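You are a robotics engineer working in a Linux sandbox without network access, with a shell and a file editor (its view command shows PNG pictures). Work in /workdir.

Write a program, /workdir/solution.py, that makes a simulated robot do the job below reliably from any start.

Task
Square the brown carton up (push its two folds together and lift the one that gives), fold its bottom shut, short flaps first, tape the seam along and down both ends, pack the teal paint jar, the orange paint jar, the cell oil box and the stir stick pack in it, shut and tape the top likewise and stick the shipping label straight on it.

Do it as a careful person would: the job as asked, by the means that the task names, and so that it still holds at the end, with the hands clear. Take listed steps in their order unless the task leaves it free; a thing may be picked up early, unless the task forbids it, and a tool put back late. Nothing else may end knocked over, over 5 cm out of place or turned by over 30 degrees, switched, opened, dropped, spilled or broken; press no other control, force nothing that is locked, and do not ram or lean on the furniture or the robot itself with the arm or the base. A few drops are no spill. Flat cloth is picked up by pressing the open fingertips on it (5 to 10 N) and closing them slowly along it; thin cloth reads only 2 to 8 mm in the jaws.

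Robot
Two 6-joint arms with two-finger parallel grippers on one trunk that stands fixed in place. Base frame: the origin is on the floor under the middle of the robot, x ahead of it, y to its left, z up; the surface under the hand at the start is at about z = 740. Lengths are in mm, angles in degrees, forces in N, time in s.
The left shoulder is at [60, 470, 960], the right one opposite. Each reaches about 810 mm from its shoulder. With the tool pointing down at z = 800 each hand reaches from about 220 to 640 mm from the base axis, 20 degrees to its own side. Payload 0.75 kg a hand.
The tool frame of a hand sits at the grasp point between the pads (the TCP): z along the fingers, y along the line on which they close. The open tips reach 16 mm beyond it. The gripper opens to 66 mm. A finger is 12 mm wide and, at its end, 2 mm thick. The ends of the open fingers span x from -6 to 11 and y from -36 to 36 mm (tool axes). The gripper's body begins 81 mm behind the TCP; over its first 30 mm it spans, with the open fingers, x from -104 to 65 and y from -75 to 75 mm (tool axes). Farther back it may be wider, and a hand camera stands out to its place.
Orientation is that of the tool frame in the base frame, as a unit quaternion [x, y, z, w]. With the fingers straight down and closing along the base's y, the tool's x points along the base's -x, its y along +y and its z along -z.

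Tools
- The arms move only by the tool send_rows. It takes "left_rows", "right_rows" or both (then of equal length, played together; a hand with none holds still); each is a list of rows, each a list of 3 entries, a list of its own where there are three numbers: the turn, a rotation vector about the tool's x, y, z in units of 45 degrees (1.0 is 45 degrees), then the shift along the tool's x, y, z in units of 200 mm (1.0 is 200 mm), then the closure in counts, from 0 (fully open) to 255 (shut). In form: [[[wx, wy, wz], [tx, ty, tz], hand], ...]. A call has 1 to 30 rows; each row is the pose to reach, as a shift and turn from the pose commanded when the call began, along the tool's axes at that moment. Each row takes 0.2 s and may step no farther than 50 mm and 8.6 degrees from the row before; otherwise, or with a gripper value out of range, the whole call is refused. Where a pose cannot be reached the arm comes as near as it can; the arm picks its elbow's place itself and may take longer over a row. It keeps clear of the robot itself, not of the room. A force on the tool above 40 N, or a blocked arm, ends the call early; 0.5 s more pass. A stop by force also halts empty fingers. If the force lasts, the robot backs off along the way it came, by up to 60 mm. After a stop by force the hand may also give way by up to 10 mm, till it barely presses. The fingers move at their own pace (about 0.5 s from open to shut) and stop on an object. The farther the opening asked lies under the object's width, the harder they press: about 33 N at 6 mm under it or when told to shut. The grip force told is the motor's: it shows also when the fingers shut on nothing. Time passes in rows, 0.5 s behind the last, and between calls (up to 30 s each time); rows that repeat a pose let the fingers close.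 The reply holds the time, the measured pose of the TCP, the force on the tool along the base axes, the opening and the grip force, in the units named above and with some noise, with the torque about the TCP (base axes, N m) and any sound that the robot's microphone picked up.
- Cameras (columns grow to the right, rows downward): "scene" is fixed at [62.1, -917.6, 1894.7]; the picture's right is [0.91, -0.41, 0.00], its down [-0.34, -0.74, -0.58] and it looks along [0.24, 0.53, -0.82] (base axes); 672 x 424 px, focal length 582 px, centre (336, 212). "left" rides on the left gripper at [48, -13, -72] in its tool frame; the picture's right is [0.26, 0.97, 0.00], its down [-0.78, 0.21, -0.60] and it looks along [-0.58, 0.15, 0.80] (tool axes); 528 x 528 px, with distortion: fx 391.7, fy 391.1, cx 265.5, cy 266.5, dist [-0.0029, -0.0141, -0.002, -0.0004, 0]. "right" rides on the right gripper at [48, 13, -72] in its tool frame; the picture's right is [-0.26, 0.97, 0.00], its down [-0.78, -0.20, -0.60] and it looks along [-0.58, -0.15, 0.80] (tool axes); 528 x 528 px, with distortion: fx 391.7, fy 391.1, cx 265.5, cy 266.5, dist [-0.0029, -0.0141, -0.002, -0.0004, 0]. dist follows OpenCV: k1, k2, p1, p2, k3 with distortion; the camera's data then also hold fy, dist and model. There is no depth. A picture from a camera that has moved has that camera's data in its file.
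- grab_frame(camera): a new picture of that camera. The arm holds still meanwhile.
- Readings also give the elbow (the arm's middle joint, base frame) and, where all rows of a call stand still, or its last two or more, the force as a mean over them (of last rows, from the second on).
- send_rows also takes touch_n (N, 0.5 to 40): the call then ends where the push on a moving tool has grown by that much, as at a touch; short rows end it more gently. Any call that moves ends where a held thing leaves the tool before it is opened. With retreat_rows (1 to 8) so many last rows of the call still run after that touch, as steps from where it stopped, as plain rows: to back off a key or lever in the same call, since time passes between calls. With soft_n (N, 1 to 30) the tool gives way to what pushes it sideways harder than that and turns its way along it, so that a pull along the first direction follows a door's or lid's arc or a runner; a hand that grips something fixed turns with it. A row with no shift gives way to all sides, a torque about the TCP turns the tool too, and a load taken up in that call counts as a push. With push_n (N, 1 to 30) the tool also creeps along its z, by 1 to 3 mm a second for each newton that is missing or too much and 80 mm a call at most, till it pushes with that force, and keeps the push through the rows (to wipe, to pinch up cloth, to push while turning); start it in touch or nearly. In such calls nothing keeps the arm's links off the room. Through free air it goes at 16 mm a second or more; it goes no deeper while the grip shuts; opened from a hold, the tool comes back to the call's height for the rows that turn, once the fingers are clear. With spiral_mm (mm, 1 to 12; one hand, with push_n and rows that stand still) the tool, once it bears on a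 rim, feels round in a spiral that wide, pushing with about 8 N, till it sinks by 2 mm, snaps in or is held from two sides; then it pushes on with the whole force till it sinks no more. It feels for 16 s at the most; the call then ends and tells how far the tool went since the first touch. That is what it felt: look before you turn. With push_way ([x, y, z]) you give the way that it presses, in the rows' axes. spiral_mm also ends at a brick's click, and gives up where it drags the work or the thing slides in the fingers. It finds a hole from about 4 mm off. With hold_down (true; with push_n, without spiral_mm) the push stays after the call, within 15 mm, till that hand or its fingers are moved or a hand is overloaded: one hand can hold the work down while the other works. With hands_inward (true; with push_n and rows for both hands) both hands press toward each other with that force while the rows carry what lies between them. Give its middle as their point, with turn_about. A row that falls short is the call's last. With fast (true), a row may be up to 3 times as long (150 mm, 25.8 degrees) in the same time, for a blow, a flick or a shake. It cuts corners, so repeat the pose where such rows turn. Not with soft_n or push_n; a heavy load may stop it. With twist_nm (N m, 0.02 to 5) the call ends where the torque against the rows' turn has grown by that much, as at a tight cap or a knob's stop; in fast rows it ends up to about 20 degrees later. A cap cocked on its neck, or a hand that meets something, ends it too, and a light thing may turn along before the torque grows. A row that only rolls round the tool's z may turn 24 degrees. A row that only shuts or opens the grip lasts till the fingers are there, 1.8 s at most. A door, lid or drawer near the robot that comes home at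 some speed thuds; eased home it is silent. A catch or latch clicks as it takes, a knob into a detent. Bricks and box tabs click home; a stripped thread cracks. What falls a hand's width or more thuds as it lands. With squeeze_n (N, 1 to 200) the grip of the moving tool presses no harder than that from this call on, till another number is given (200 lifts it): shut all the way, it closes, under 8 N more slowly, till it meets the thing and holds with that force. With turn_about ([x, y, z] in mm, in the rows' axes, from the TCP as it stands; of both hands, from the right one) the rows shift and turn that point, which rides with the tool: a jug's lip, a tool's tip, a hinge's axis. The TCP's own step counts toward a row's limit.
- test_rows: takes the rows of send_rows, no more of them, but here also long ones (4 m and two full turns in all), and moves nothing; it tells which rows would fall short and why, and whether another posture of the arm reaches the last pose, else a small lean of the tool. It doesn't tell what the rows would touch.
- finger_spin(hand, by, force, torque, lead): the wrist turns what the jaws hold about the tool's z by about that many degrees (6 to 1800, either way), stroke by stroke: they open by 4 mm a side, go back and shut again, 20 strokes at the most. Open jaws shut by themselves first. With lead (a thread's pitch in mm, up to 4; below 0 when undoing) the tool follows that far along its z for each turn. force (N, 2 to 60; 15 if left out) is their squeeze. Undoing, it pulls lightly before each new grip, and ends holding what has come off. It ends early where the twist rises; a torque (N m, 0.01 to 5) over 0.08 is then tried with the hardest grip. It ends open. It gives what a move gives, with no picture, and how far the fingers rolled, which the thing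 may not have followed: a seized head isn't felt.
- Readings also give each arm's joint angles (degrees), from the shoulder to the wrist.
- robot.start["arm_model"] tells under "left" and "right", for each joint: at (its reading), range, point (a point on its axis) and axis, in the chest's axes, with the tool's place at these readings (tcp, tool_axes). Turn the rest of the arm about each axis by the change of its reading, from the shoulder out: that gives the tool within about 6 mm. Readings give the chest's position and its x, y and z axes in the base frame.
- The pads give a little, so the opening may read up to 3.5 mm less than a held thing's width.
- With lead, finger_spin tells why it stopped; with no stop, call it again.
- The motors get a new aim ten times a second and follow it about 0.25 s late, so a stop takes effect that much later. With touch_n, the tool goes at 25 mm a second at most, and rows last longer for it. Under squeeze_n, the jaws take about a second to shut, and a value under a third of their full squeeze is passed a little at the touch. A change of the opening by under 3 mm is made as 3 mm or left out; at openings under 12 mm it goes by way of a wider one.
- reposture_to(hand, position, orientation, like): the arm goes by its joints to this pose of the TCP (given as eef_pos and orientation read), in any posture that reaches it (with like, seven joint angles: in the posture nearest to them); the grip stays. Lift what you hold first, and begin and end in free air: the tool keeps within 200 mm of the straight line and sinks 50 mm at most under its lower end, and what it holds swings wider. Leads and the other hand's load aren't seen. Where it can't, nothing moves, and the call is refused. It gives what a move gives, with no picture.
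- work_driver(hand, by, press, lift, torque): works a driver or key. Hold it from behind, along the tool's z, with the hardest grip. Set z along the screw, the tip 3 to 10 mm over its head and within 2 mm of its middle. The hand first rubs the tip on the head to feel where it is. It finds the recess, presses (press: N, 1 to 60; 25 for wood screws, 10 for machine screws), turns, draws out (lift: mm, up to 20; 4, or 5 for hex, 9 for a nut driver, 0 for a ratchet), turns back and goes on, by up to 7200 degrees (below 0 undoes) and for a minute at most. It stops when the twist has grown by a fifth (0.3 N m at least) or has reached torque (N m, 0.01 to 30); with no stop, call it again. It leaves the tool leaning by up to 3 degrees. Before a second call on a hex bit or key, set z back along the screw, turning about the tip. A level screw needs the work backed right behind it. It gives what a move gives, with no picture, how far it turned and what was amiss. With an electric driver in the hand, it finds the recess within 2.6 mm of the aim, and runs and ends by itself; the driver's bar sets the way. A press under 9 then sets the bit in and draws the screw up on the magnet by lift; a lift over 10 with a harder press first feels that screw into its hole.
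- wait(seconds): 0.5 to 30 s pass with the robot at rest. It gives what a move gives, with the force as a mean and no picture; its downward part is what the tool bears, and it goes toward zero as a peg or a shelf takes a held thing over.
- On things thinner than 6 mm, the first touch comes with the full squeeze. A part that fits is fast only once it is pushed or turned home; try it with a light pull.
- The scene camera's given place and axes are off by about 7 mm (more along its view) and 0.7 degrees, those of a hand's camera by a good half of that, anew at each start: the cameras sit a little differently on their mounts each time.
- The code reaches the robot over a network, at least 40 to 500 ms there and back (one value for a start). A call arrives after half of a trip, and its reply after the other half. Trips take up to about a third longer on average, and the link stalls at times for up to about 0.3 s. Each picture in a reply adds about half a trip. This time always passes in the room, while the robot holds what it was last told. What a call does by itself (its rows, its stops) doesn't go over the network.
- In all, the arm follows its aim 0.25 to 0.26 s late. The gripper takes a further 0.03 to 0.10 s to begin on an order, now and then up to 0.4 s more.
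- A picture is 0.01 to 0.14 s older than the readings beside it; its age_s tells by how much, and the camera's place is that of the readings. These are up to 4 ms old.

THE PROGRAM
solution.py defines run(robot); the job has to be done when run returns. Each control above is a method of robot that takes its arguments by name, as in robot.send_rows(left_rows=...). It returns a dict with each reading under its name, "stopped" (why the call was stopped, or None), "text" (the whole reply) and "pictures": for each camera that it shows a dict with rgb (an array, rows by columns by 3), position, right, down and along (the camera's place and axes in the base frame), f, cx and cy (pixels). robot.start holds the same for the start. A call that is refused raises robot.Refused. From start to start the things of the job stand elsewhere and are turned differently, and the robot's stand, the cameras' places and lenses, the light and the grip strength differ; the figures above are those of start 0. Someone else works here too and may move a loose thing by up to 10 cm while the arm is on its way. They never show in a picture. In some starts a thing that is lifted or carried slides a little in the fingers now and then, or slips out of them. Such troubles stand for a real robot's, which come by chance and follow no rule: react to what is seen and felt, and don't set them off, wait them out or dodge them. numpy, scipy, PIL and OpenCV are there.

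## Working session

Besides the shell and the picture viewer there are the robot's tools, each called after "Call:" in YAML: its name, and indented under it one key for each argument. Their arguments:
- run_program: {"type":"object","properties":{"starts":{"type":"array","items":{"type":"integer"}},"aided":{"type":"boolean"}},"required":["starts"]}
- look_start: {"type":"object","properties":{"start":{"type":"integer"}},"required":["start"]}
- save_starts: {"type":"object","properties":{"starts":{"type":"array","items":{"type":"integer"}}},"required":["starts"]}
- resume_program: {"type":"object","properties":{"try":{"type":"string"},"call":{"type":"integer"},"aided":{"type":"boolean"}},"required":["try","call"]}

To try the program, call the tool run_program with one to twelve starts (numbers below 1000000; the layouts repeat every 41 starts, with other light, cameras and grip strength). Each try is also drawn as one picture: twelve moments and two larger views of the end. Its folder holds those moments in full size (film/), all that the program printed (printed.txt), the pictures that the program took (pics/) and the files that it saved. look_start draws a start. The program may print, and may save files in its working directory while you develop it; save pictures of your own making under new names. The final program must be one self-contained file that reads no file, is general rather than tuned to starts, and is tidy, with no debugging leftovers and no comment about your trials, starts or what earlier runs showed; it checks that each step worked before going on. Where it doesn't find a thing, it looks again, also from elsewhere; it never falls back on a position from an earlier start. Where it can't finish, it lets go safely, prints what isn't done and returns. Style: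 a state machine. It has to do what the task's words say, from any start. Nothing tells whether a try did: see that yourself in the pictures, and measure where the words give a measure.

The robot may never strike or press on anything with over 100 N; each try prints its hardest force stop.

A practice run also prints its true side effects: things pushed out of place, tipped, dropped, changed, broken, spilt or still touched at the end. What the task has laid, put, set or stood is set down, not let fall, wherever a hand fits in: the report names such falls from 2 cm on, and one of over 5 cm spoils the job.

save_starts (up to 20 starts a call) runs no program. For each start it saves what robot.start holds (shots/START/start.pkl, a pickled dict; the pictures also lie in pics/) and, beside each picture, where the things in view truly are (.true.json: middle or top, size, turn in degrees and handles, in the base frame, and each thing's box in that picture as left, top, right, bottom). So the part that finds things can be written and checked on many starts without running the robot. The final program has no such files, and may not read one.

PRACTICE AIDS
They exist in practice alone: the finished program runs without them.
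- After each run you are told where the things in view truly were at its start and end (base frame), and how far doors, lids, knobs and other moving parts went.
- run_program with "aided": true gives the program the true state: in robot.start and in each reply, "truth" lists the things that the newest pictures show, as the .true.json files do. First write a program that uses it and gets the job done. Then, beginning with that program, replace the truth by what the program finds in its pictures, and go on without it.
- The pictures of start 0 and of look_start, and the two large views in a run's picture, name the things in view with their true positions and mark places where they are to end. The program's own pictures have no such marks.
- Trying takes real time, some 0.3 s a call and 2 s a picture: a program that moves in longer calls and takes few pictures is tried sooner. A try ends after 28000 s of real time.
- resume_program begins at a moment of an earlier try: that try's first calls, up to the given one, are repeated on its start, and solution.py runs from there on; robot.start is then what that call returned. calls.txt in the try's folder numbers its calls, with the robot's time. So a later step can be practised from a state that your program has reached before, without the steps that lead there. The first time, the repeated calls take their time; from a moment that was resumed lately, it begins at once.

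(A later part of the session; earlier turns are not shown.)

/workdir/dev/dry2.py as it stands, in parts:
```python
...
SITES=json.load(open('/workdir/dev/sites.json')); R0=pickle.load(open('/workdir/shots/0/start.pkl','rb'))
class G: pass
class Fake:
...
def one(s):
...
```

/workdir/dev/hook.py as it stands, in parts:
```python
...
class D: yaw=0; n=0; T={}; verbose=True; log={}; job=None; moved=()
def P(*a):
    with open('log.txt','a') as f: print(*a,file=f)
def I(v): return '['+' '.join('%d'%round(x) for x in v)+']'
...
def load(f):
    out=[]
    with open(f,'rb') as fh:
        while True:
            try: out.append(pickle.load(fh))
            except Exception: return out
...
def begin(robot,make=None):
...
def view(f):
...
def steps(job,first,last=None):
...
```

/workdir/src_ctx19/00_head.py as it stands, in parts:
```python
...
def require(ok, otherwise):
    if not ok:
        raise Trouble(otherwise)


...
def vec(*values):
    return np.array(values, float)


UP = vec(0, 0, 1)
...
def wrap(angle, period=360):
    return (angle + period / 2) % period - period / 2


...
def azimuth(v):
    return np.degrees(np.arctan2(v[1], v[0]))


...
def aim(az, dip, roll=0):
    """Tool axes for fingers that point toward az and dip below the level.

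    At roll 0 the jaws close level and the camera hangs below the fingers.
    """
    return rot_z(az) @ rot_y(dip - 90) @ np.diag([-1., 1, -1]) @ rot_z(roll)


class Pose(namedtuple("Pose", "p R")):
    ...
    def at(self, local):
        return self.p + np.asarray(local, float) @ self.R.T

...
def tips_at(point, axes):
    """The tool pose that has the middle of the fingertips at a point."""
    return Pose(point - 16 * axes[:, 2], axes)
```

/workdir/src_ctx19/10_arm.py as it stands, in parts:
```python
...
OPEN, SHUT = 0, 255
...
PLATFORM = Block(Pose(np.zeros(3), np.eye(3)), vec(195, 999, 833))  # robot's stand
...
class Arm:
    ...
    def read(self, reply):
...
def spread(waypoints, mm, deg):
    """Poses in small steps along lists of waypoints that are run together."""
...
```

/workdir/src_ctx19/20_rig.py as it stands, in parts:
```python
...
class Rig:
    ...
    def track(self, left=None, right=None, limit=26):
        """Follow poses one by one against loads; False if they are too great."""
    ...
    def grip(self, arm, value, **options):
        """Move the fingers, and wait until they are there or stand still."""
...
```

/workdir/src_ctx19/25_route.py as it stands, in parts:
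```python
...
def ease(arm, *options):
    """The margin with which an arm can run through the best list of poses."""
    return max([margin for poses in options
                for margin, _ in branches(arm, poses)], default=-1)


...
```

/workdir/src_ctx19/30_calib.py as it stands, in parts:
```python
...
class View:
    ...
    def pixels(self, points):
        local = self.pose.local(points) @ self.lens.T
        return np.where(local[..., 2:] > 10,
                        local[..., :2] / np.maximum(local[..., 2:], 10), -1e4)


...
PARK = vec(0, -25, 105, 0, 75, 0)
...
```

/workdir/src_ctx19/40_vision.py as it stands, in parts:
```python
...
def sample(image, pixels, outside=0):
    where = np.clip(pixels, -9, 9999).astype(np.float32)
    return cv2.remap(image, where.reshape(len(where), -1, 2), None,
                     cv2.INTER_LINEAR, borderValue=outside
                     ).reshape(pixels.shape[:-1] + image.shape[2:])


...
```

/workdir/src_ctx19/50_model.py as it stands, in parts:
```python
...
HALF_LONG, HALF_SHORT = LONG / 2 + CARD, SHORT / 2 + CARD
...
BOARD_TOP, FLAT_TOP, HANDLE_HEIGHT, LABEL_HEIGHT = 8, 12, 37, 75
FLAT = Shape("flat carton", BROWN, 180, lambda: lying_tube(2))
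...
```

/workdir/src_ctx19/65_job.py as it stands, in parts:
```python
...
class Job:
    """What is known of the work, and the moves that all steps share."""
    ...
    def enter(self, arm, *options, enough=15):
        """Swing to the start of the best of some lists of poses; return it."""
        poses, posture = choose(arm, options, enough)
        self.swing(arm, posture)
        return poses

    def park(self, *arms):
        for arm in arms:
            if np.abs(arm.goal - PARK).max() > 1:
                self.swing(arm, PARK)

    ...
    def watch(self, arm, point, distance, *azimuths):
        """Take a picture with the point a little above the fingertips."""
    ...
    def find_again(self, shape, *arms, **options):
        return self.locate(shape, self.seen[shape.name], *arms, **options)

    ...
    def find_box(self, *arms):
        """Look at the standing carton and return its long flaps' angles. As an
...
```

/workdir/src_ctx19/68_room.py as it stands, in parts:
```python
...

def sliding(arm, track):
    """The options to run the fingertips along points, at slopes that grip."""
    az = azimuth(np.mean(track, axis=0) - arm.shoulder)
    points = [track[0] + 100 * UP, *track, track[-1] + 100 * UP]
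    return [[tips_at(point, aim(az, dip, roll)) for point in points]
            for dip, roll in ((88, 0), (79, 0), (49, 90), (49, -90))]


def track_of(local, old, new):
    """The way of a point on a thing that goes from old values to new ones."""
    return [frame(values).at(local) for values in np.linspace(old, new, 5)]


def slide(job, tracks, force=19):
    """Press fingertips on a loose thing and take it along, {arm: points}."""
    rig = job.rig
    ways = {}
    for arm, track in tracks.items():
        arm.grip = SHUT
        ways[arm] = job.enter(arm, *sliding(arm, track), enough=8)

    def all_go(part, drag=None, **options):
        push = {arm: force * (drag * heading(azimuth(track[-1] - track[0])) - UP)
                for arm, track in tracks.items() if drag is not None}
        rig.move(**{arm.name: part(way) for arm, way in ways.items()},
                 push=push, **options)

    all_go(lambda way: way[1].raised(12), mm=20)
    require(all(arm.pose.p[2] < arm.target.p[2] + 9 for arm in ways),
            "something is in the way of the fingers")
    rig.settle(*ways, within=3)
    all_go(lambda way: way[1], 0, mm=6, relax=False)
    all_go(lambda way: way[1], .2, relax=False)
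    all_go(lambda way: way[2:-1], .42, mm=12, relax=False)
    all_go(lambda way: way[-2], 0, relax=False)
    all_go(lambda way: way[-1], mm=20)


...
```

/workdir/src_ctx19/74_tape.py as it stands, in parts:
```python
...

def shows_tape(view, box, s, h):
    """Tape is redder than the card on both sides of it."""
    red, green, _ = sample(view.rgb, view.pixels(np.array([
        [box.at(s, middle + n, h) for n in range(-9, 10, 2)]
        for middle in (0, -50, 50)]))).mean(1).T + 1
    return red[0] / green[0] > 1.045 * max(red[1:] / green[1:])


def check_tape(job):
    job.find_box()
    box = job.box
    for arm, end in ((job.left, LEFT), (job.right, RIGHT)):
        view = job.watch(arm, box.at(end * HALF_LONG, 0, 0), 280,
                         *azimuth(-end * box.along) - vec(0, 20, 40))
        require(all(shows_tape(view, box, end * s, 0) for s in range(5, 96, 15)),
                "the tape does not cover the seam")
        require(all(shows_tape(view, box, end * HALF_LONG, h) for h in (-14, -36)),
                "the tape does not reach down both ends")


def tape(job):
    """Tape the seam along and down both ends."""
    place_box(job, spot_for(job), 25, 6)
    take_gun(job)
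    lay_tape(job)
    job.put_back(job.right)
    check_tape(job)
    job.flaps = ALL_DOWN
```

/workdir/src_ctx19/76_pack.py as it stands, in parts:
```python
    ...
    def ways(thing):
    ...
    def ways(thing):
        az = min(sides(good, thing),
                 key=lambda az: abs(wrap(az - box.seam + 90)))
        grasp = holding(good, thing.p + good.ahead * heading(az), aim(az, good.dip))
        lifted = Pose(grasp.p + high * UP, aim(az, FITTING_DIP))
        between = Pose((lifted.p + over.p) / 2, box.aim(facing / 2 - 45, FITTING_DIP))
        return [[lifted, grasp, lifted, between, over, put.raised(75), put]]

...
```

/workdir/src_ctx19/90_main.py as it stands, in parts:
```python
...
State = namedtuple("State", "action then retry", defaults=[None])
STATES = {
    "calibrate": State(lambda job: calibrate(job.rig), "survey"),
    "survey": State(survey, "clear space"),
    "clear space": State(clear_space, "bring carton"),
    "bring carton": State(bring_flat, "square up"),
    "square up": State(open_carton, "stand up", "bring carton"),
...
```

View /workdir/dev/a.png

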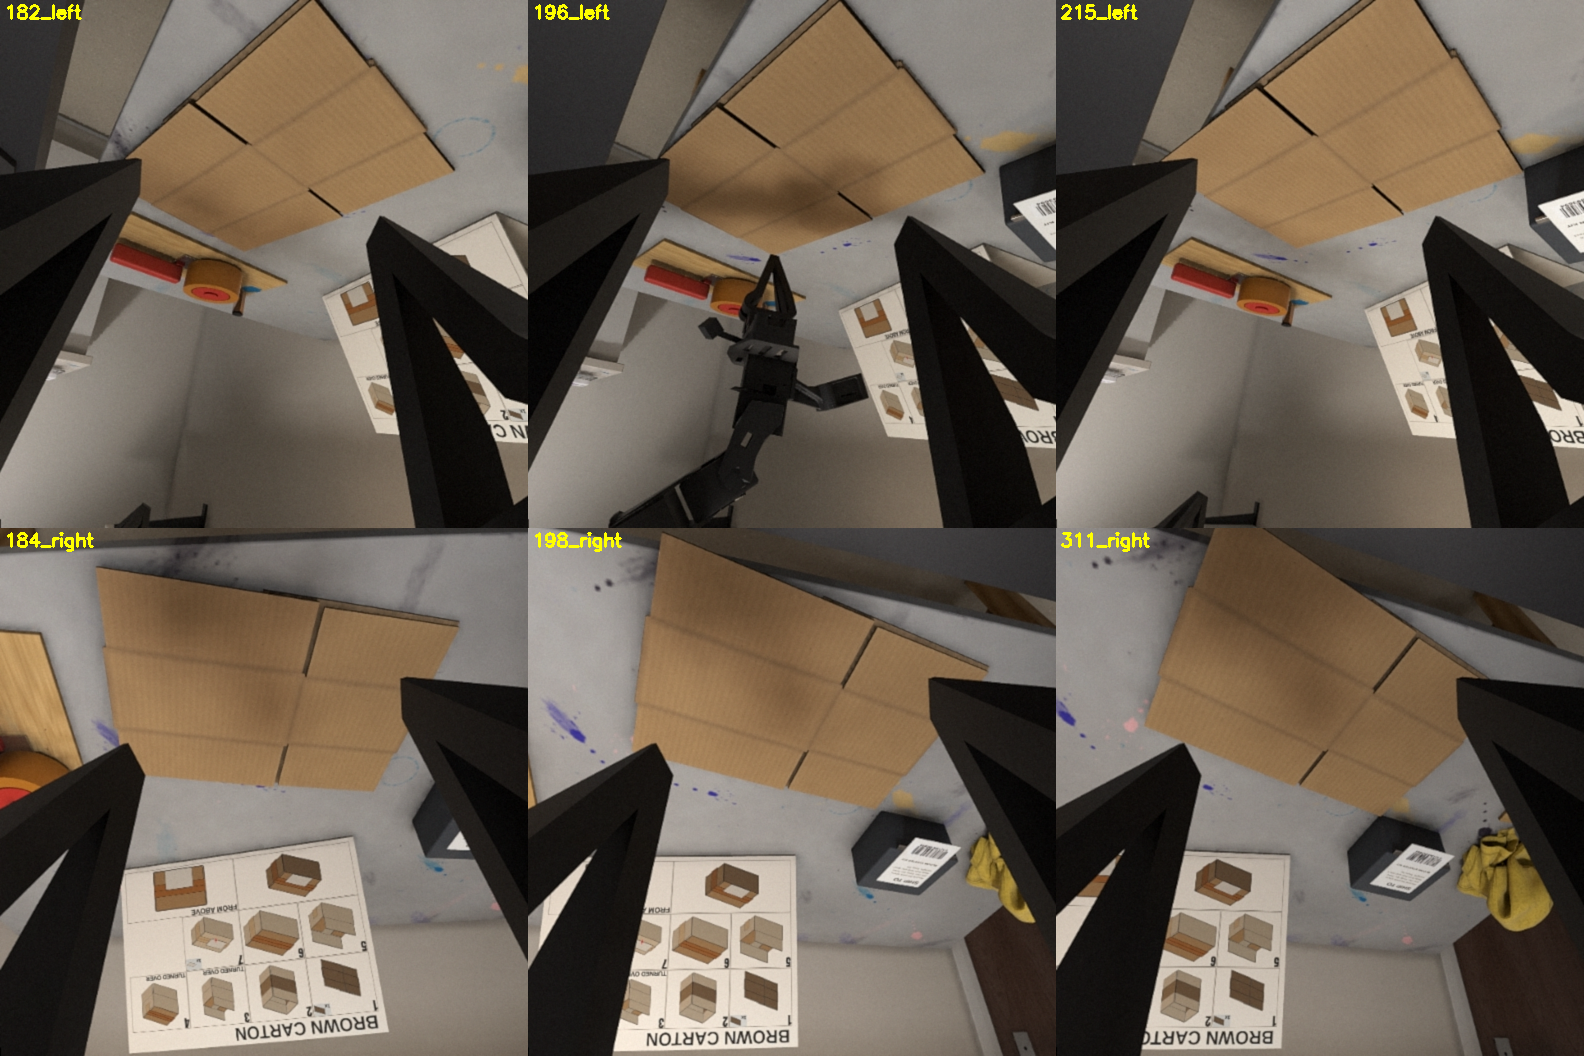

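```bash
cd /workdir && python - <<'E'
import re
p='src/74_tape.py'; s=open(p).read()
a=s.index('def shows_tape'); b=s.index('def tape(job)')
s=s[:a]+'''def shows_tape(view, box, s, h):
    """Tape has a warmer hue than the card on both sides of it."""
    colours = sample(view.rgb, view.pixels(np.array([
        [box.at(s, middle + n, h) for n in range(-9, 10, 2)]
        for middle in (0, -50, 50)]))).mean(1) + 1
    warmth = colours[:, :2] / colours[:, 1:]
    return any(warmth[0] > 1.045 * warmth[1:].max(0))


def check_tape(job):
    """Look from both ends, since a glare may hide the tape from one."""
    job.find_box()
    box = job.box
    views = {end: job.watch(arm, box.at(end * HALF_LONG, 0, 0), 280,
                            *azimuth(-end * box.along) - vec(0, 20, 40))
             for arm, end in ((job.left, LEFT), (job.right, RIGHT))}
    require(all(any(shows_tape(view, box, s, 0) for view in views.values())
                for s in range(-96, 97, 16)), "the tape does not cover the seam")
    require(all(shows_tape(views[end], box, end * HALF_LONG, h) for end in views
                for h in (-14, -36)), "the tape does not reach down both ends")


'''+s[b:]
open(p,'w').write(s)
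E
cat src/70_erect.py | sed -n 1,110p; cat dev/dry2.py | head -80; grep -n "def ease" -A14 src/*.py; grep -n "STAND_Y =\|FLAT_HALF =\|FLAT_TOP" src/50_model.py src/00_head.py
```

```text
# ---------------------------------------------------------------- erecting

PUSH_LINE = -18         # off the flat carton's middle, away from the label feeder


def stand_for(job, top, y=STAND_Y):
    """Where the carton stands to be packed and have its short flaps folded."""
    return Box(max(job.spot[0] - 10, 360), y, 95, top)


def spot_for(job):
    """Where the carton stands to be shut, taped and labelled."""
    return Box(*job.spot[:2], SEAM, job.box.top)


def approach(fold, outward, axes):
    return [tips_at(fold + 10 * outward + up * UP, axes) for up in (100, 0)]


def blocking_ways(left, values):
    """The left hand's options to hold against the flat carton's left fold."""
    flat = frame(values)
    fold, (along, deep, _) = flat.at((-FLAT_HALF[0], PUSH_LINE, 0)), flat.R.T
    radial = azimuth(fold - left.shoulder)
    return [approach(fold, -along, axes)
            + [tips_at(fold + 70 * along + 150 * UP, turn(-28 * deep) @ axes)]
            for share in (0, .25)
            for axes in [aim(values[2] + share * (radial - values[2]), 64, -90)]]


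def pushing_ways(values):
    """The right hand's options to push and lift the right fold."""
    flat = frame(values)
    fold, (along, deep, _) = flat.at((FLAT_HALF[0], PUSH_LINE, 0)), flat.R.T
    return [approach(fold, along, axes) + [tips_at(fold - 150 * (along - UP), axes)]
            for roll in (0, 180) for dip in (88, 78, 68)
            for axes in [turn(24 * deep) @ aim(values[2] + 90, dip, roll)]]


def feel_table(rig, arm, pose):
    """A pose, moved up or down to where the fingertips touch the table."""
    rig.reach(arm, pose.raised(10), mm=25)
    rig.go(arm, pose.raised(6), relax=False)
    friction = arm.force[2]
    for height in np.arange(3, -11, -1.5):
        rig.go(arm, pose.raised(height), relax=False)
        if arm.force[2] > friction + 6:
            return pose.raised(arm.tips[2] - TABLE)
    raise Trouble("the fingers do not find the table")


def press_folds(rig, poses, force, down=0, **options):
    """Push the hands toward each other. Returns their distance."""
    rig.move(*poses, push={rig.left: force - down * UP, rig.right: -force}, **options)
    return norm(rig.left.tips - rig.right.tips)


def bear_on_fold(rig, beside, inward):
    """Bring the right fingertips against the fold, and keep their height."""
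    right = rig.right
    rig.reach(right, beside, mm=10)
    for _ in range(4):
        rig.go(right, beside.shifted(12 * inward), mm=6, relax=False,
               push={right: .5 * inward})
        if abs(right.pose.p[2] - beside.p[2]) < .6:
            break
        rig.learn(right, .7)
    return right.target


def start_fold(rig, stop, beside, along):
    """Push the flat carton against the left fingertips, which stand on the
    table, and lift its right fold until it gives. There is a lever only if the
    right ones bear at the height of the crease."""
    left, right = rig.arms
    beside = feel_table(rig, right, beside)
    rig.reach(left, stop.raised(8), mm=25)
    rig.go(left, stop, mm=5, push={left: -3 * UP})
    stop = stop.shifted(12 * along)
    rig.go(left, stop, mm=6, relax=False)
    for height in (8.7, 10, 7, 2.5):
        bearing = bear_on_fold(rig, beside.raised(height), -along)
        span = press_folds(rig, (stop, bearing), 9 * along, 8, relax=False)
        for force, lift in ((14, 10), (17, 22), (19, 36), (20, 48), (20, 62)):
            if press_folds(rig, (stop, bearing.raised(lift)), force * along, 8,
                           relax=False) < span - 5.5:
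                require(right.tips[2] > TABLE + 25, "a finger slipped over its fold")
                return
        for force in (9, 0):
            press_folds(rig, (stop, bearing), force * along, 8, mm=15)
    raise Trouble("the fold did not give")


def open_carton(job):
    """Push the two folds together and lift the right one, which gives. Then
    fold the tube far past square, since it springs back."""
    rig, left, right = job.rig, job.left, job.right
    values = job.seen[FLAT.name]
    flat = frame(values)
    u, deep, _ = flat.R.T
    left.grip = right.grip = SHUT
    blocking = job.enter(left, *blocking_ways(left, values))
    pushing = job.enter(right, *pushing_ways(values))
    job.confirm(FLAT, left, right, None)
    start_fold(rig, blocking[1], pushing[1], u)
    hinge = left.tips + (LONG + 2) * u + UP
    holding = left.target
    below = 2

    def corners(angle, tilt):
#!/usr/bin/env python3
# usage: dry2.py [-u STATE] layouts... : kinematic run of the whole state machine with ideal vision; prints failures and small clearances
import os; os.environ['OMP_NUM_THREADS']=os.environ['OPENBLAS_NUM_THREADS']='1'
import sys,json,pickle,traceback; sys.path.insert(0,'/workdir/dev')
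from core import *
import core
import layouts
SITES=json.load(open('/workdir/dev/sites.json')); R0=pickle.load(open('/workdir/shots/0/start.pkl','rb'))
class G: pass
class Fake:
    class Refused(Exception): pass
    def __init__(s): s.start=R0; s.r=dict(R0,stopped=None,heard=None,text='')
    def send_rows(s,**kw):
        G.calls+=1
        for a in G.job.rig.arms:
            h=a.name; q=a.goal; p=a.forward(q)
            s.r[h+'_eef_pos']=p.p.tolist(); s.r[h+'_orientation']=Rotation.from_matrix(p.R).as_quat().tolist(); s.r[h+'_joint angles']=np.insert(q,2,0).tolist(); s.r[h+'_ft_force']=[0,0,0]; s.r[h+'_finger_gap']=66*(1-a.grip/255)
        return s.r
    def reposture_to(s,**kw): return s.r
    def wait(s,**kw): return s.r
def note(k,v,lim):
    if v<lim:
        fr=[x for x in traceback.extract_stack() if '/src/7' in x.filename or '/src/68' in x.filename]
        k=(f'{fr[-1].name[:9]}{fr[-1].lineno}' if fr else G.state,k); G.low[k]=min(G.low.get(k,99),v)
def boxdist(pts,pose,lo,hi):
    l=pose.local(pts); return np.maximum(vec(*lo)-l,l-vec(*hi)).max(1).min()
DENSE=np.vstack([HAND_POINTS,[(x,y,z) for x in(-22,22) for y in(-37,0,37) for z in(-81,-111)],[(-65,y,-81) for y in(-25,25)]]); DENSE=DENSE[DENSE[:,2]<0]
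def points(a,q):
    g=33*(1-a.grip/255)+2; ax,pt,tool=a.links(q)
    return tool.at(np.vstack([DENSE,[(0,y*(g+t),z) for y in(-1,1) for z,t in((16,0),(-30,14))],*a.held])),np.linspace(pt[2],pt[3],6)
def gundist(p): return min(boxdist(p,frame(G.job.seen['tape gun']),*b) for b in(((-61,-12,0),(77,12,51)),((85,-28,0),(177,78,63)),((177,-47,0),(248,25,63))))
GUNS=json.load(open('/workdir/dev/guns.json'))
play0=Rig.play
def play(s,paths,*a,**k):
    j=G.job
    for i in range(len(next(iter(paths.values())))):
        P={m:points(m,paths[m][i] if m in paths else m.goal) for m in s.arms}
        (pl,fl),(pr,fr)=P.values(); d=lambda a,b:norm(a[:,None]-b,axis=2).min()
        note('arms',min(d(pl,pr),d(pl,fr)-30,d(fl,pr)-30),14)
        for m in paths:
            p=P[m][0]; n=m.name[0]
            note(n+'plat',PLATFORM.clearance(p),6); note(n+'table',p[:len(DENSE),2].min()-TABLE,6)
            note(n+'joint',m.margin(paths[m][i]),3.5); note(n+'elbow',paths[m][i][2]-CRANK,14)
            if 'label' not in G.state: note(n+'label',boxdist(p,frame(j.seen['label']),(-57,-59,0),(86,59,76)),8)
            if not any(w in G.state for w in('pack','clear','top','label','restore')): note(n+'goods',boxdist(p,frame(j.seen[BOARD.name]),(-88,-88,0),(88,88,50)),4)
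            if not any(w in G.state for w in('tape',)): note(n+'gun',gundist(p),20)
    if j.box and 'tape' not in G.state: note('boxgun',j.box.block.clearance(frame(j.seen['tape gun'],37).at(GUN_OUTLINE)),20)
    return play0(s,paths,*a,**k)
Rig.play=play; Rig.look=lambda s,arm=None:setattr(G,'pics',G.pics+1)
core.fit=lambda shape,guess,views,*a:Fit(1+(shape.name=='carton' and 'tape' in G.state and guess[-1]>80 and any(f.line.startswith('require(min') for f in traceback.extract_stack())),np.array(guess,float))
core.feel_table=lambda rig,arm,pose:(rig.go(arm,pose),pose)[1]; core.start_fold=lambda rig,a,b,u:(rig.move(a,b),rig.move(a.shifted(12*u),b.shifted(8*UP-12*u)))
core.require=lambda ok,msg:None
core.shows_tape=lambda *a:True; core.table_edge=lambda v:G.edge; core.slits=lambda v,f,a:-a
core.search=lambda shape,views,*v,**k:Fit(1,G.true[shape.name].copy())
core.stands_out=lambda *a:True
loc0=Job.locate
def loc(j,shape,guess,*a,**k):
    if os.environ.get('V') and G.state=='bring carton': G.path+=' '+str(np.rint(guess).astype(int))
    return loc0(j,shape,guess,*a,**k)
Job.locate=loc
def one(s):
    G.path=str(np.rint(SITES[s]['flat']).astype(int)) if os.environ.get('V') else ''
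    T=layouts.layout(s); S=SITES[s]; G.edge=max(S['e']+12,228); G.calls=G.pics=0; G.low={}
    t=T.get('red tape gun') or dict(handles=[[358,-620,777]],yaw=0)
    G.true={'flat carton':vec(*S['flat']),'order board':vec(*S['board'],5),'label':vec(*S['label']),'tape gun':vec(*GUNS.get(str(s),[G.edge+130,min(-540,placed(FLAT,vec(*S['flat']))[1][:,1].min()-205),0]))}
    for g,p in zip(GOODS,((-50,55),(50,55),(-65,-45),(38,-45))): G.true[g.name]=vec(*frame(S['board']).at((*p,0))[:2],S['board'][2]+90*('oil' in g.name))
    j=G.job=Job(Fake()); j.seen=dict(G.true); err=''
    for a in j.rig.arms: a.goal=a.q=PARK; a.sent=a.command(PARK)
    G.state='survey'
    while G.state and G.state!=UNTIL:
        try: STATES[G.state].action(j)
        except Exception as e: err=f'FAIL {G.state}: {e!r} '+str([(f.filename.split('/')[-1][:2],f.lineno) for f in traceback.extract_tb(e.__traceback__)][1:4]); break
        G.state=STATES[G.state].then
    return f'{s} x{j.spot[0]:.0f} c{G.calls} p{G.pics} '+' '.join(f"{a}:{b}={v:.0f}" for (a,b),v in G.low.items())+' '+err+G.path
if __name__=='__main__':
    a=sys.argv[1:]; UNTIL=None
    if a[:1]==['-u']: UNTIL=a[1]; a=a[2:]
    import multiprocessing as mp
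    with mp.Pool(2) as p:
        for l in p.imap(one,[int(x) for x in a] or range(41)): print(l,flush=True)
src/10_arm.py:178:def eased(start, path):
src/10_arm.py-179-    """The joint path with shorter steps at both of its ends."""
src/10_arm.py-180-    before = path[-2] if len(path) > 1 else start
src/10_arm.py-181-    first = [start + .4 * (path[0] - start)] if len(path) > 1 else []
src/10_arm.py-182-    last = [before + share * (path[-1] - before) for share in (.55, .85, 1)]
src/10_arm.py-183-    return first + path[:-1] + last
src/10_arm.py-184-
src/10_arm.py-185-
--
src/25_route.py:38:def ease(arm, *options):
src/25_route.py-39-    """The margin with which an arm can run through the best list of poses."""
src/25_route.py-40-    return max([margin for poses in options
src/25_route.py-41-                for margin, _ in branches(arm, poses)], default=-1)
src/25_route.py-42-
src/25_route.py-43-
src/25_route.py-44-def choose(arm, options, enough=15):
src/25_route.py-45-    """The list of poses, and its first posture, that suits the arm best."""
src/25_route.py-46-    rated = [(min(margin, enough) - .02 * np.abs(q - arm.goal).sum() - .3 * i,
src/25_route.py-47-              i, q) for i, poses in enumerate(options)
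src/25_route.py-48-             for margin, q in branches(arm, poses)]
src/25_route.py-49-    if not rated:
src/25_route.py-50-        raise Trouble(f"out of the {arm.name} arm's reach")
src/25_route.py-51-    _, i, q = max(rated, key=lambda entry: entry[0])
src/25_route.py-52-    return options[i], q
src/50_model.py:6:STAND_Y = -220      # as far right as the left hand can work
src/50_model.py:110:FLAT_HALF = vec((LONG + SHORT) / 2, WALL / 2 + FLAP)
src/50_model.py:111:BOARD_TOP, FLAT_TOP, HANDLE_HEIGHT, LABEL_HEIGHT = 8, 12, 37, 75
```

```bash
cd /workdir/dev && V=0 timeout 500 python bf.py 4 34; sed -n 1,201p ../src/20_rig.py
```

```text
34 0 27 x352 398,-392,-101:G-35/-1/35 377,-340,-104:P-10/-1/29 377,-340,-104:P-10/-1/29 379,-331,-105:P-10/-1/29 370,-306,-105:P-4/-1/18 354,-246,-100:L7/14/26 354,-235,-90:L-11/20/34
34 1 13 x351 399,-388,-101:G-35/-1/35 372,-327,-98:P-19/-1/35 372,-327,-98:P-19/-1/35 368,-318,-98:L-12/-1/34 350,-218,-98:P-3/19/27
34 2 21 x350 399,-394,-101:G-35/-1/35 373,-334,-99:P-18/-1/35 373,-334,-99:P-18/-1/35 369,-325,-98:L-14/-1/35 350,-226,-90:L-18/22/34
34 3 8 x352 406,-402,-101:G-35/-1/37 370,-336,-107:P-1/-1/12 389,-331,-108:P-16/-1/29 381,-312,-107:L-5/-1/24 348,-213,-106:P18/16/-1 356,-209,-90:L-19/23/33
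34 n[6, 4, 4, 5] ov18
# ---------------------------------------------------------------- moving

class Stopped(Trouble):
    """A move was ended early."""


class FellShort(Stopped):
    """An arm did not get to a pose."""


class Rig:
    """Both arms, driven to true poses."""

    def __init__(self, robot):
        self.robot = robot
        self.left, self.right = self.arms = Arm("left"), Arm("right")
        self.scene_error = np.zeros(6)
        self.greys = {}
        self.heard = []
        self.take(robot.start)
        for arm in self.arms:
            arm.sent, arm.goal = arm.told, arm.q
            arm.mount = arm.told.inverse().then(
                camera_pose(robot.start["pictures"][arm.name]))

    def take(self, reply):
        self.reply = reply
        self.heard.append(str(reply.get("heard") or ""))
        for arm in self.arms:
            arm.read(reply)
        return reply

    def call(self, control, **arguments):
        try:
            return self.take(getattr(self.robot, control)(**arguments))
        except self.robot.Refused as refusal:
            raise Stopped(refusal) from None

    def wait(self):
        self.call("wait", seconds=.5)

    def reposture(self, arm, q):
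        """Command a posture absolutely. False if the robot refuses."""
        command = arm.command(q)
        place, axes = arm.stand.inverse().then(command)
        try:
            self.call("reposture_to", hand=arm.name, position=place.tolist(),
                      orientation=Rotation.from_matrix(axes).as_quat().tolist(),
                      like=np.insert(q - arm.offset, 2, 0).tolist())
        except Stopped:
            return False
        arm.goal, arm.sent = q, command
        return True

    def anchor(self, arm):
        """Aim at where the arm is, with no lead, so that rows start from there."""
        arm.bias, arm.lean = np.zeros((2, 6))
        arm.goal, arm.push = arm.q, np.zeros(3)
        if not self.reposture(arm, arm.q):
            arm.sent = arm.told

    def play(self, paths, push=None, relax=False, **options):
        """Run joint paths of equal length, {arm: [angles]}, together.

        push, {arm: force}, is built up on the way; relax lets former pushes
        and the learnt lead die away.
        """
        commands = []
        for arm, path in paths.items():
            poses, bias, before = [arm.sent], arm.bias, arm.push
            after = (push or {}).get(arm, before * (not relax))
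            for k, q in enumerate(path, 1):
                share = k / len(path)
                arm.lean = np.clip(arm.lean + (q - arm.goal) / .1, -1, 1)
                arm.bias = bias * (1 - share * relax)
                arm.push = before + share * (after - before)
                arm.goal = q
                poses.append(arm.command(q))
            commands.append(poses)
        commands = spread(commands, 48, 8.3)
        for first in range(0, len(commands[0]), 30):
            rows = {}
            for arm, poses in zip(paths, commands):
                poses = poses[first:first + 30]
                steps = [arm.sent.inverse().then(pose) for pose in poses]
                rows[arm.name + "_rows"] = [
                    [(rotvec(s.R) / 45).tolist(), (s.p / 200).tolist(),
                     arm.grip] for s in steps]
                arm.sent = poses[-1]
            reply = self.call("send_rows", **rows, **options)
            if reply["stopped"] or "out of reach" in reply["text"]:
                for arm in self.arms:
                    self.anchor(arm)
                raise (Stopped(reply["stopped"]) if reply["stopped"]
                       else FellShort("a pose was out of reach"))

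    def plan(self, left, right, mm, deg):
        """Joint paths along straight lines through the waypoints."""
        ways = {arm: [arm.target] + ([way] if isinstance(way, Pose) else way)
                for arm, way in zip(self.arms, (left, right)) if way}
        paths = {}
        for arm, poses in zip(ways, spread(list(ways.values()), mm, deg)):
            start = arm.follow(arm.q, [arm.target])
            arm.goal = start[0] if start else arm.goal
            paths[arm] = arm.follow(arm.goal, poses)
            if paths[arm] is None:
                raise Trouble(f"the {arm.name} arm cannot follow its path")
        joints = np.hstack([[arm.goal] + path for arm, path in paths.items()])
        joints = np.vstack([
            np.linspace(a, b, 2 + int(np.abs(b - a).max() / (1.5 * deg)))[1:]
            for a, b in zip(joints, joints[1:])])
        return dict(zip(paths, map(list, np.hsplit(joints, len(paths)))))

    def move(self, left=None, right=None, mm=30, deg=7, relax=True, **options):
        """Go through a pose or a list of poses with either arm or both."""
        paths = self.plan(left, right, mm, deg)
        self.play({arm: eased(arm.goal, path) for arm, path in paths.items()},
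                  relax=relax, **options)

    def go(self, arm, way, **options):
        self.move(**{arm.name: way}, **options)

    def learn(self, arm, gain, keep_push=True):
        """Add a share of the joints' errors to the lead. With keep_push, what
        would change the force of the push is left out."""
        error = arm.goal - arm.q
        if np.abs(error[[3, 5]]).max() > 12:
            wrong = arm.pose.inverse().then(arm.target)
            error = arm.nearby(arm.q, arm.pose.then(wrong)) - arm.q
        if keep_push and arm.push.any():
            load = arm.push @ arm.jacobian(arm.q, arm.pose.at(arm.pusher))[:3]
            give = COMPLIANCE * load
            error = error - give * (load @ error) / (load @ give)
        overshot = error * arm.lean < -.12
        arm.lean = np.where(np.abs(error) > .12, np.sign(error), arm.lean)
        arm.bias = arm.bias + gain * error * np.where(overshot, .5, 1)

    def settle(self, *arms, within=1.8, tries=1, gain=.9):
        """Close in on the poses aimed at."""
        for _ in range(tries):
            off = [arm for arm in arms if arm.lag > within]
            if not off:
                return
            for arm in off:
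                self.learn(arm, gain, keep_push=False)
            self.play({arm: [arm.goal] * 2 for arm in off})

    def reach(self, arm, way, **options):
        self.go(arm, way, **options)
        self.settle(arm)

    def track(self, left=None, right=None, limit=26):
        """Follow poses one by one against loads; False if they are too great."""
        ways = {arm: way for arm, way in zip(self.arms, (left, right)) if way}
        for i in range(max(map(len, ways.values()))):
            step = [way and way[min(i, len(way) - 1)] for way in (left, right)]
            self.play(self.plan(*step, 20, 6))
            if any(norm(arm.force) > limit or arm.lag > 25 for arm in ways):
                return False
            for arm in ways:
                self.learn(arm, .7)
        return True

    def grip(self, arm, value, **options):
        """Move the fingers, and wait until they are there or stand still."""
        arm.grip = value
        for _ in range(3):
            before = arm.gap
            self.play({arm: [arm.goal] * 3}, **options)
            if abs(closure(arm.gap) - value) < 14 or abs(arm.gap - before) < 1.5:
                return

    def swing(self, left=None, right=None):
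        """Go to postures by the joints. Where rows fall short, as they may at a
        straight wrist, a share of the way is commanded absolutely."""
        goals = {arm: q for arm, q in zip(self.arms, (left, right))
                 if q is not None}
        for share in (.2, .4, 1, 1):
            steps = 1 + int(max(np.abs((q - arm.goal) / (4, 4, 4, 6, 6, 7)).max()
                                for arm, q in goals.items()))
            with suppress(FellShort):
                self.play({
                    arm: eased(arm.goal, list(np.linspace(arm.goal, q, steps + 1)[1:]))
                    for arm, q in goals.items()}, relax=True)
            goals = {arm: q for arm, q in goals.items()
                     if max(arm.pose.apart(arm.forward(q))) > 20}
            if not goals:
                return
            for arm, q in goals.items():
                self.reposture(arm, arm.q + share * (q - arm.q))
        raise FellShort("a posture was out of reach")

    def look(self, arm=None):
        """A picture from an arm's camera, or from the scene camera."""
        name = arm.name if arm else "scene"
        view = View(self.robot.grab_frame(camera=name)["pictures"][name], arm)
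        view.correct(arm.errors if arm else self.scene_error)
        view.grey = self.greys.get(arm)
        return view
```

```bash
cd /workdir/dev && grep -n "PLATFORM =" -A2 ../src/*.py; grep -n "COMPLIANCE =" -B1 -A3 ../src/*.py; cat > b2.py <<'E'
from dry2 import *
s=34; S=SITES[s]; print(S)
j=G.job=Job(Fake()); left=j.left
for a in j.rig.arms: a.goal=a.q=PARK; a.obstacles=[PLATFORM]
for old in ((363,-288,-105),(370,-306,-105),(377,-335,-104)):
  old=vec(*old); new=vec(350,-235,-90); print(old)
  for s in (-170,-150,-120):
    print(s,[[round(ease(left,o)) for o in sliding(left,track_of(vec(s,w,FLAT_TOP),old,new))] for w in (-115,-90,-60,-30,0)])
E
python b2.py; sed -n 1,73p ../src/25_route.py; sed -n 1,177p ../src/10_arm.py
```

```text
../src/10_arm.py:12:PLATFORM = Block(Pose(np.zeros(3), np.eye(3)), vec(195, 999, 833))  # robot's stand
../src/10_arm.py-13-
../src/10_arm.py-14-
../src/10_arm.py-5-JOINT_HIGH = vec(172, 68, 175, 172, 123, 172)
../src/10_arm.py:6:COMPLIANCE = vec(.8, .127, .155, .88, .38, 2.9)     # degrees per N m of load
../src/10_arm.py-7-OWN_SAG = vec(0, .18, .08, .6, .4, .2)              # per N m of own weight
../src/10_arm.py-8-FRICTION = vec(.08, .33, .36, .17, .18, .2)         # degrees of dead band
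../src/10_arm.py-9-GEAR_FRICTION = vec(0, .06, .02, 0, 0, 0)           # more per N m
{'s': 34, 'e': 217, 'l': 384.0, 'flat': [398.3717350101802, -392.113039052831, -101.0], 'board': [387.69217340064563, -85.80995433109061, -87.0], 'label': [558.0, -95.0, -8.0]}
[ 363. -288. -105.]
-170 [[-1, 2, -1, -1], [-1, 4, -1, -1], [-1, -1, -1, -1], [-1, -1, -1, 5], [-1, -1, 7, 7]]
-150 [[-1, 2, -1, -1], [-1, -1, -1, -1], [-1, -1, -1, -1], [-1, -1, -1, 8], [-1, -1, 6, 6]]
-120 [[-1, -1, -1, -1], [-1, -1, -1, -1], [-1, -1, -1, -1], [-1, -1, -1, 6], [-1, -1, 0, 0]]
[ 370. -306. -105.]
-170 [[-1, 2, -1, -1], [-1, -1, -1, -1], [-1, -1, -1, -1], [-1, -1, -1, 5], [-1, -1, 5, 5]]
-150 [[-1, -1, -1, -1], [-1, -1, -1, -1], [-1, -1, -1, -1], [-1, -1, -1, 7], [-1, -1, 1, 1]]
-120 [[-1, -1, -1, -1], [-1, -1, -1, -1], [-1, -1, -1, -1], [-1, -1, -1, 0], [-1, -1, -1, -1]]
[ 377. -335. -104.]
-170 [[-1, -1, -1, -1], [-1, -1, -1, -1], [-1, -1, -1, -1], [-1, -1, -1, 3], [-1, -1, -1, -1]]
-150 [[-1, -1, -1, -1], [-1, -1, -1, -1], [-1, -1, -1, -1], [-1, -1, -1, -1], [-1, -1, -1, -1]]
-120 [[-1, -1, -1, -1], [-1, -1, -1, -1], [-1, -1, -1, -1], [-1, -1, -1, -1], [-1, -1, -1, -1]]
# ---------------------------------------------------------------- routes

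HAND_POINTS = np.array(
    [(x, y, z) for x, half, depths in (
        (-22, 75, (-81, -111)), (22, 75, (-81, -111)), (65, 28, (-81, -111)),
        (-104, 25, (-81, -130)), (-63, 25, (-81, -130)),
        (-32, 42, (-140, -220)), (32, 42, (-140, -220)), (0, 36, (16,)))
     for y in (-half, half) for z in depths], float)
BODY_POINTS = HAND_POINTS[HAND_POINTS[:, 2] < 0]


def headroom(arm, q, heaps):
    """How far the hand and what it holds stay above the platform, the things
    on the table, the leaflet behind them, and heaps (centre, radius)."""
    points = arm.forward(q).at(np.vstack([HAND_POINTS, *arm.held]))
    floor = np.maximum(TABLE + np.where(points[:, 0] < 215, 97, 80),
                       TABLE + 2 * (points[:, 0] - 610))
    for centre, radius in heaps:
        outside = np.maximum(0, norm((points - centre)[:, :2], axis=1) - radius)
        floor = np.maximum(floor, centre[2] - 3 * outside)
    return (points[:, 2] - floor).min()


def branches(arm, poses):
    """(margin, first posture) for the ways to run through the poses."""
    dense = spread([[poses[0]] + list(poses)], 25, 6)[0]
    swept = np.vstack([pose.at(BODY_POINTS) for pose in dense])
    room = min(block.clearance(swept) for block in arm.obstacles)
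    found = []
    for q in arm.postures(poses[0]):
        path = arm.follow(q, dense)
        if path and room > 0:
            found.append((min(min(arm.margin(x), abs(x[4]) + 3,
                                  x[2] - CRANK - 5, room) for x in path), q))
    return found


def ease(arm, *options):
    """The margin with which an arm can run through the best list of poses."""
    return max([margin for poses in options
                for margin, _ in branches(arm, poses)], default=-1)


def choose(arm, options, enough=15):
    """The list of poses, and its first posture, that suits the arm best."""
    rated = [(min(margin, enough) - .02 * np.abs(q - arm.goal).sum() - .3 * i,
              i, q) for i, poses in enumerate(options)
             for margin, q in branches(arm, poses)]
    if not rated:
        raise Trouble(f"out of the {arm.name} arm's reach")
    _, i, q = max(rated, key=lambda entry: entry[0])
    return options[i], q


def route(arm, goal, heaps):
    """Postures by which the arm swings to the goal and keeps its headroom."""
    def lifted(q, by):
        return q + vec(0, -.55, -.3, 0, 0, 0) * by

    need = min(10, headroom(arm, arm.goal, heaps) - 8,
               headroom(arm, goal, heaps) - 8)
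    middle = (arm.goal + goal) / 2
    ways = [[]] + [[lifted(middle, by)] for by in (10, 20, 35)] + [
        [lifted(arm.goal, by), lifted(goal, by)] for by in (10, 20, 35, 50)]
    for way in ways:
        stops = [arm.goal] + way + [goal]
        if all(headroom(arm, q, heaps) >= need and arm.margin(q) >= 0
               for a, b in zip(stops, stops[1:])
               for q in np.linspace(a, b, 12)):
            return stops[1:]
    raise Trouble(f"no free way for the {arm.name} arm")


# ---------------------------------------------------------------- the arms

OPEN, SHUT = 0, 255
JOINT_LOW = vec(-172, -100, 5, -172, -102, -172)
JOINT_HIGH = vec(172, 68, 175, 172, 123, 172)
COMPLIANCE = vec(.8, .127, .155, .88, .38, 2.9)     # degrees per N m of load
OWN_SAG = vec(0, .18, .08, .6, .4, .2)              # per N m of own weight
FRICTION = vec(.08, .33, .36, .17, .18, .2)         # degrees of dead band
GEAR_FRICTION = vec(0, .06, .02, 0, 0, 0)           # more per N m
UPPER_ARM, FOREARM, HAND, CRANK = 305.94, 300.0, 199.9, 11.31
TOOL_AXES = aim(0, 0)
PLATFORM = Block(Pose(np.zeros(3), np.eye(3)), vec(195, 999, 833))  # robot's stand


def closure(gap):
    """The gripper value for an opening in mm."""
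    return int(np.clip(255 * (1 - gap / 66), OPEN, SHUT))


class Arm:
    """One arm. Its joint angles and poses are true ones: read plus offset."""

    def __init__(self, name):
        self.name = name
        self.side = 1 if name == "right" else -1
        self.shoulder = vec(60, -470 * self.side, 960)
        self.bias = np.zeros(6)         # lead learnt from the last errors
        self.push = np.zeros(3)         # force that the hand is to exert
        self.lean = np.zeros(6)         # the way each joint last turned
        self.grip = OPEN
        self.sent = None                # the command that rows start from
        self.goal = None                # joint angles aimed at
        self.obstacles = [PLATFORM]
        self.correct(np.zeros(18))
        self.carry()

    def correct(self, errors):
        """Allow for six errors each of its stand, joints and camera mount."""
        self.errors, self.offset = errors, errors[6:12]
        self.stand = displacement(errors)

    def carry(self, weight=0.0, centre=(0, 0, 0), outline=()):
        """Note what is held; its centre and outline are in the tool's axes."""
        self.load, self.held = (weight, centre), list(outline)
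        self.pusher = np.zeros(3)       # the point that exerts the push

    def read(self, reply):
        name = self.name
        raw = np.delete(reply[name + "_joint angles"], 2)
        self.told = self.stand.then(Pose(
            reply[name + "_eef_pos"],
            Rotation.from_quat(reply[name + "_orientation"]).as_matrix()))
        self.q = self.nearby(raw, self.told) + self.offset
        self.pose = self.forward(self.q)
        self.force = vec(*reply[name + "_ft_force"])
        self.gap = reply[name + "_finger_gap"]

    def nearby(self, q, pose):
        """Joint angles next to q that put the tool at the pose."""
        here, jacobian = self.forward(q), self.jacobian(q)
        miss = np.r_[np.degrees(pose.p - here.p) / 1000,
                     rotvec(pose.R @ here.R.T)]
        return q + np.linalg.solve(
            jacobian.T @ jacobian + 1e-3 * np.eye(6), jacobian.T @ miss)

    def links(self, q):
        """The joints' axes, a point on each, and the tool's pose."""
        shoulder = self.stand.at(self.shoulder)
        waist = self.stand.R @ rot_z(self.side * q[0])
        elbow = shoulder + waist @ rot_y(q[1]) @ vec(60, 0, 300)
        forearm = waist @ rot_y(q[1] + q[2] - 90)
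        wrist = elbow + FOREARM * forearm[:, 0]
        rolled = forearm @ rot_x(self.side * q[3])
        hand = rolled @ rot_y(q[4]) @ rot_x(self.side * q[5])
        axes = np.array([self.side * waist[:, 2], waist[:, 1], waist[:, 1],
                         self.side * forearm[:, 0], rolled[:, 1],
                         self.side * hand[:, 0]])
        points = np.array([shoulder] * 2 + [elbow] + [wrist] * 3)
        return axes, points, Pose(wrist + HAND * hand[:, 0], hand @ TOOL_AXES)

    def forward(self, q):
        return self.links(q)[2]

    def jacobian(self, q, point=None):
        """Shift (m) of a point on the tool and its turn, per joint radian."""
        axes, points, tool = self.links(q)
        lever = ((tool.p if point is None else point) - points) / 1000
        return np.c_[np.cross(axes, lever), axes].T

    def postures(self, pose):
        """The joint angles, with the wrist either way, that reach a pose."""
        pose = self.stand.inverse().then(pose)
        wrist = pose.p - HAND * pose.R[:, 2] - self.shoulder
        c = (wrist @ wrist - UPPER_ARM ** 2 - FOREARM ** 2) / (
            2 * UPPER_ARM * FOREARM)
        if abs(c) > 1:
            return []
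        bend = np.degrees(np.arccos(c))
        rise = (azimuth([norm(wrist[:2]), wrist[2]])
                + azimuth([UPPER_ARM + FOREARM * c, FOREARM * sin(bend)]))
        m = (rot_z(azimuth(wrist)) @ rot_y(bend - rise)).T @ pose.R \
            @ TOOL_AXES.T
        pitch = np.degrees(np.arccos(np.clip(m[0, 0], -1, 1)))
        found = [vec(self.side * azimuth(wrist), 90 - CRANK - rise,
                     bend + CRANK,
                     self.side * azimuth([-s * m[2, 0], s * m[1, 0]]),
                     s * pitch,
                     self.side * azimuth([s * m[0, 2], s * m[0, 1]]))
                 for s in (1, -1)]
        return [q for q in found if self.margin(q) >= 0]

    def margin(self, q):
        """How far the nearest joint is from its limit."""
        raw = q - self.offset
        return min((raw - JOINT_LOW).min(), (JOINT_HIGH - raw).min())

    def follow(self, q, poses):
        """Joint angles along the poses, going on from q; None if it jumps."""
        path = []
        for pose in poses:
            options = self.postures(pose)
            if not options:
                return None
            best = min(options, key=lambda x: np.abs(x - q).sum())
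            if np.abs(best - q).max() > (50 if abs(q[4]) > 8 else 100):
                return None
            path.append(best)
            q = best
        return path

    def command(self, q):
        """The pose to ask for so that the arm rests at q and pushes so."""
        axes, points, tool = self.links(q)
        elbow, wrist = points[2:4]

        def torque(weight, centre):
            return np.cross(centre - points, -weight * UP / 1000).dot(
                axes.T).diagonal()

        upper = torque(7.8, (self.shoulder + 3 * elbow) / 4)
        lower = torque(7.2, .4 * elbow + .6 * wrist)
        own = (upper * (np.arange(6) < 2) + lower * (np.arange(6) < 3)
               + torque(7, tool.at((-8, 0, -113))))
        held = torque(self.load[0], tool.at(self.load[1]))
        friction = FRICTION + GEAR_FRICTION * np.abs(own + held)
        pushing = self.push @ self.jacobian(q, tool.at(self.pusher))[:3]
        return self.forward(
            q - self.offset + self.bias + friction * self.lean - OWN_SAG * own
            + COMPLIANCE * (pushing - held))

    @property
    def target(self):
        return self.forward(self.goal)

    @property
    def tips(self):
        return self.pose.at((0, 0, 16))

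    @property
    def lag(self):
        """How far the fingertips are from their aim."""
        return norm(self.tips - self.target.at((0, 0, 16)))


def spread(waypoints, mm, deg):
    """Poses in small steps along lists of waypoints that are run together."""
    rows = []
    for i in range(max(map(len, waypoints)) - 1):
        legs = [(w[min(i, len(w) - 1)], w[min(i + 1, len(w) - 1)])
                for w in waypoints]
        length = max(np.max(np.divide(a.apart(b), (mm, deg))) for a, b in legs)
        steps = max(1, int(np.ceil(length - 1e-6)))
        rows += [[a.toward(b, k / steps) for a, b in legs]
                 for k in range(1, steps + 1)]
    return [list(path) for path in zip(*rows)]
```

```bash
cd /workdir && python - <<'E'
import pickle
r=pickle.load(open('shots/0/start.pkl','rb'))
m=r['arm_model']['left']
print(str(m)[:900])
p='src/68_room.py'; s=open(p).read()
s=s.replace('''def sliding(arm, track):
    """The options to run the fingertips along points, at slopes that grip."""
    az = azimuth(np.mean(track, axis=0) - arm.shoulder)
    points = [track[0] + 100 * UP, *track, track[-1] + 100 * UP]
    return [[tips_at(point, aim(az, dip, roll)) for point in points]
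            for dip, roll in ((88, 0), (79, 0), (49, 90), (49, -90))]
''','''def sliding(arm, track, twist=0):
    """The options to run the fingertips along points, at slopes that grip."""
    radial = azimuth(np.mean(track, axis=0) - arm.shoulder)
    points = [track[0] + 100 * UP, *track, track[-1] + 100 * UP]
    azimuths = radial + twist * np.pad(np.linspace(-.5, .5, len(track)), 1, "edge")
    return [[tips_at(point, aim(az, dip, roll)) for point, az in zip(points, azimuths)]
            for dip, roll in ((88, 0), (79, 0), (49, 90), (49, -90))]
''')
s=s.replace('''def slide(job, tracks, force=19):
    """Press fingertips on a loose thing and take it along, {arm: points}."""''','''def slide(job, tracks, force=19, twist=0):
    """Press fingertips on a loose thing and take it along, {arm: points}. To
    twist it on the way, the fingers are spread."""''')
s=s.replace('''        arm.grip = SHUT
        ways[arm] = job.enter(arm, *sliding(arm, track), enough=8)''','''        arm.grip = OPEN if twist else SHUT
        ways[arm] = job.enter(arm, *sliding(arm, track, twist), enough=8)''')
open(p,'w').write(s)
E
cat > dev/exp.py <<'E'
from hook import *
def bring(job):
    left,right=job.rig.arms
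    flat=job.find_again(FLAT,left,right,distance=480).copy()
    flat[2]=-90+wrap(flat[2]+90)
    for d in ((-15,50,-90-flat[2]),(0,0,-12),(0,0,12),(0,-40,10)):
        new=flat+d; job.park(left)
        slide(job,{right:track_of((0,0,FLAT_TOP),flat,new)},twist=d[2]+1e-3)
        job.seen[FLAT.name]=new
        got=job.find_again(FLAT,left,right,distance=480).copy()
        P('! asked',I(d),'got',I(got-flat)); flat=got
STATES['bring carton']=State(bring,'square up')
FIRST=None; LAST='bring carton'
def run(robot):
    j=begin(robot); D.top=True; D.tries=1
    steps(j,FIRST or getattr(j,'state','calibrate'),LAST)
E
dev/build.sh dev
```

```text
{'at': [55.55, 33.05, 0.0, 57.97, 0.15, 90.11, 55.2], 'range': [[-175.0, 175.0], [-104.0, 70.0], [0.0, 0.0], [2.0, 178.0], [-175.0, 175.0], [-105.0, 126.0], [-175.0, 175.0]], 'point': [[60.0, 470.0, -48.1], [60.0, 470.0, 0.0], [60.0, 470.0, 0.0], [180.8, 293.9, 219.0], [293.9, 129.0, 215.4], [350.5, 46.6, 213.7], [349.1, 48.1, 108.9]], 'axis': [[0.0, 0.0, -1.0], [0.8246, 0.5657, 0.0], [0.0, 0.0, 0.0], [0.8246, 0.5657, 0.0], [-0.5657, 0.8245, 0.0178], [0.8246, 0.5658, -0.0026], [0.0133, -0.0147, 0.9998]], 'slides': [False, False, False, False, False, False, False], 'tcp': [347.9, 49.5, 13.9], 'tool_axes': [[-0.9999, 0.0051, 0.0126], [0.0053, 0.9999, 0.0146], [-0.0125, 0.0147, -0.9998]]}
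```

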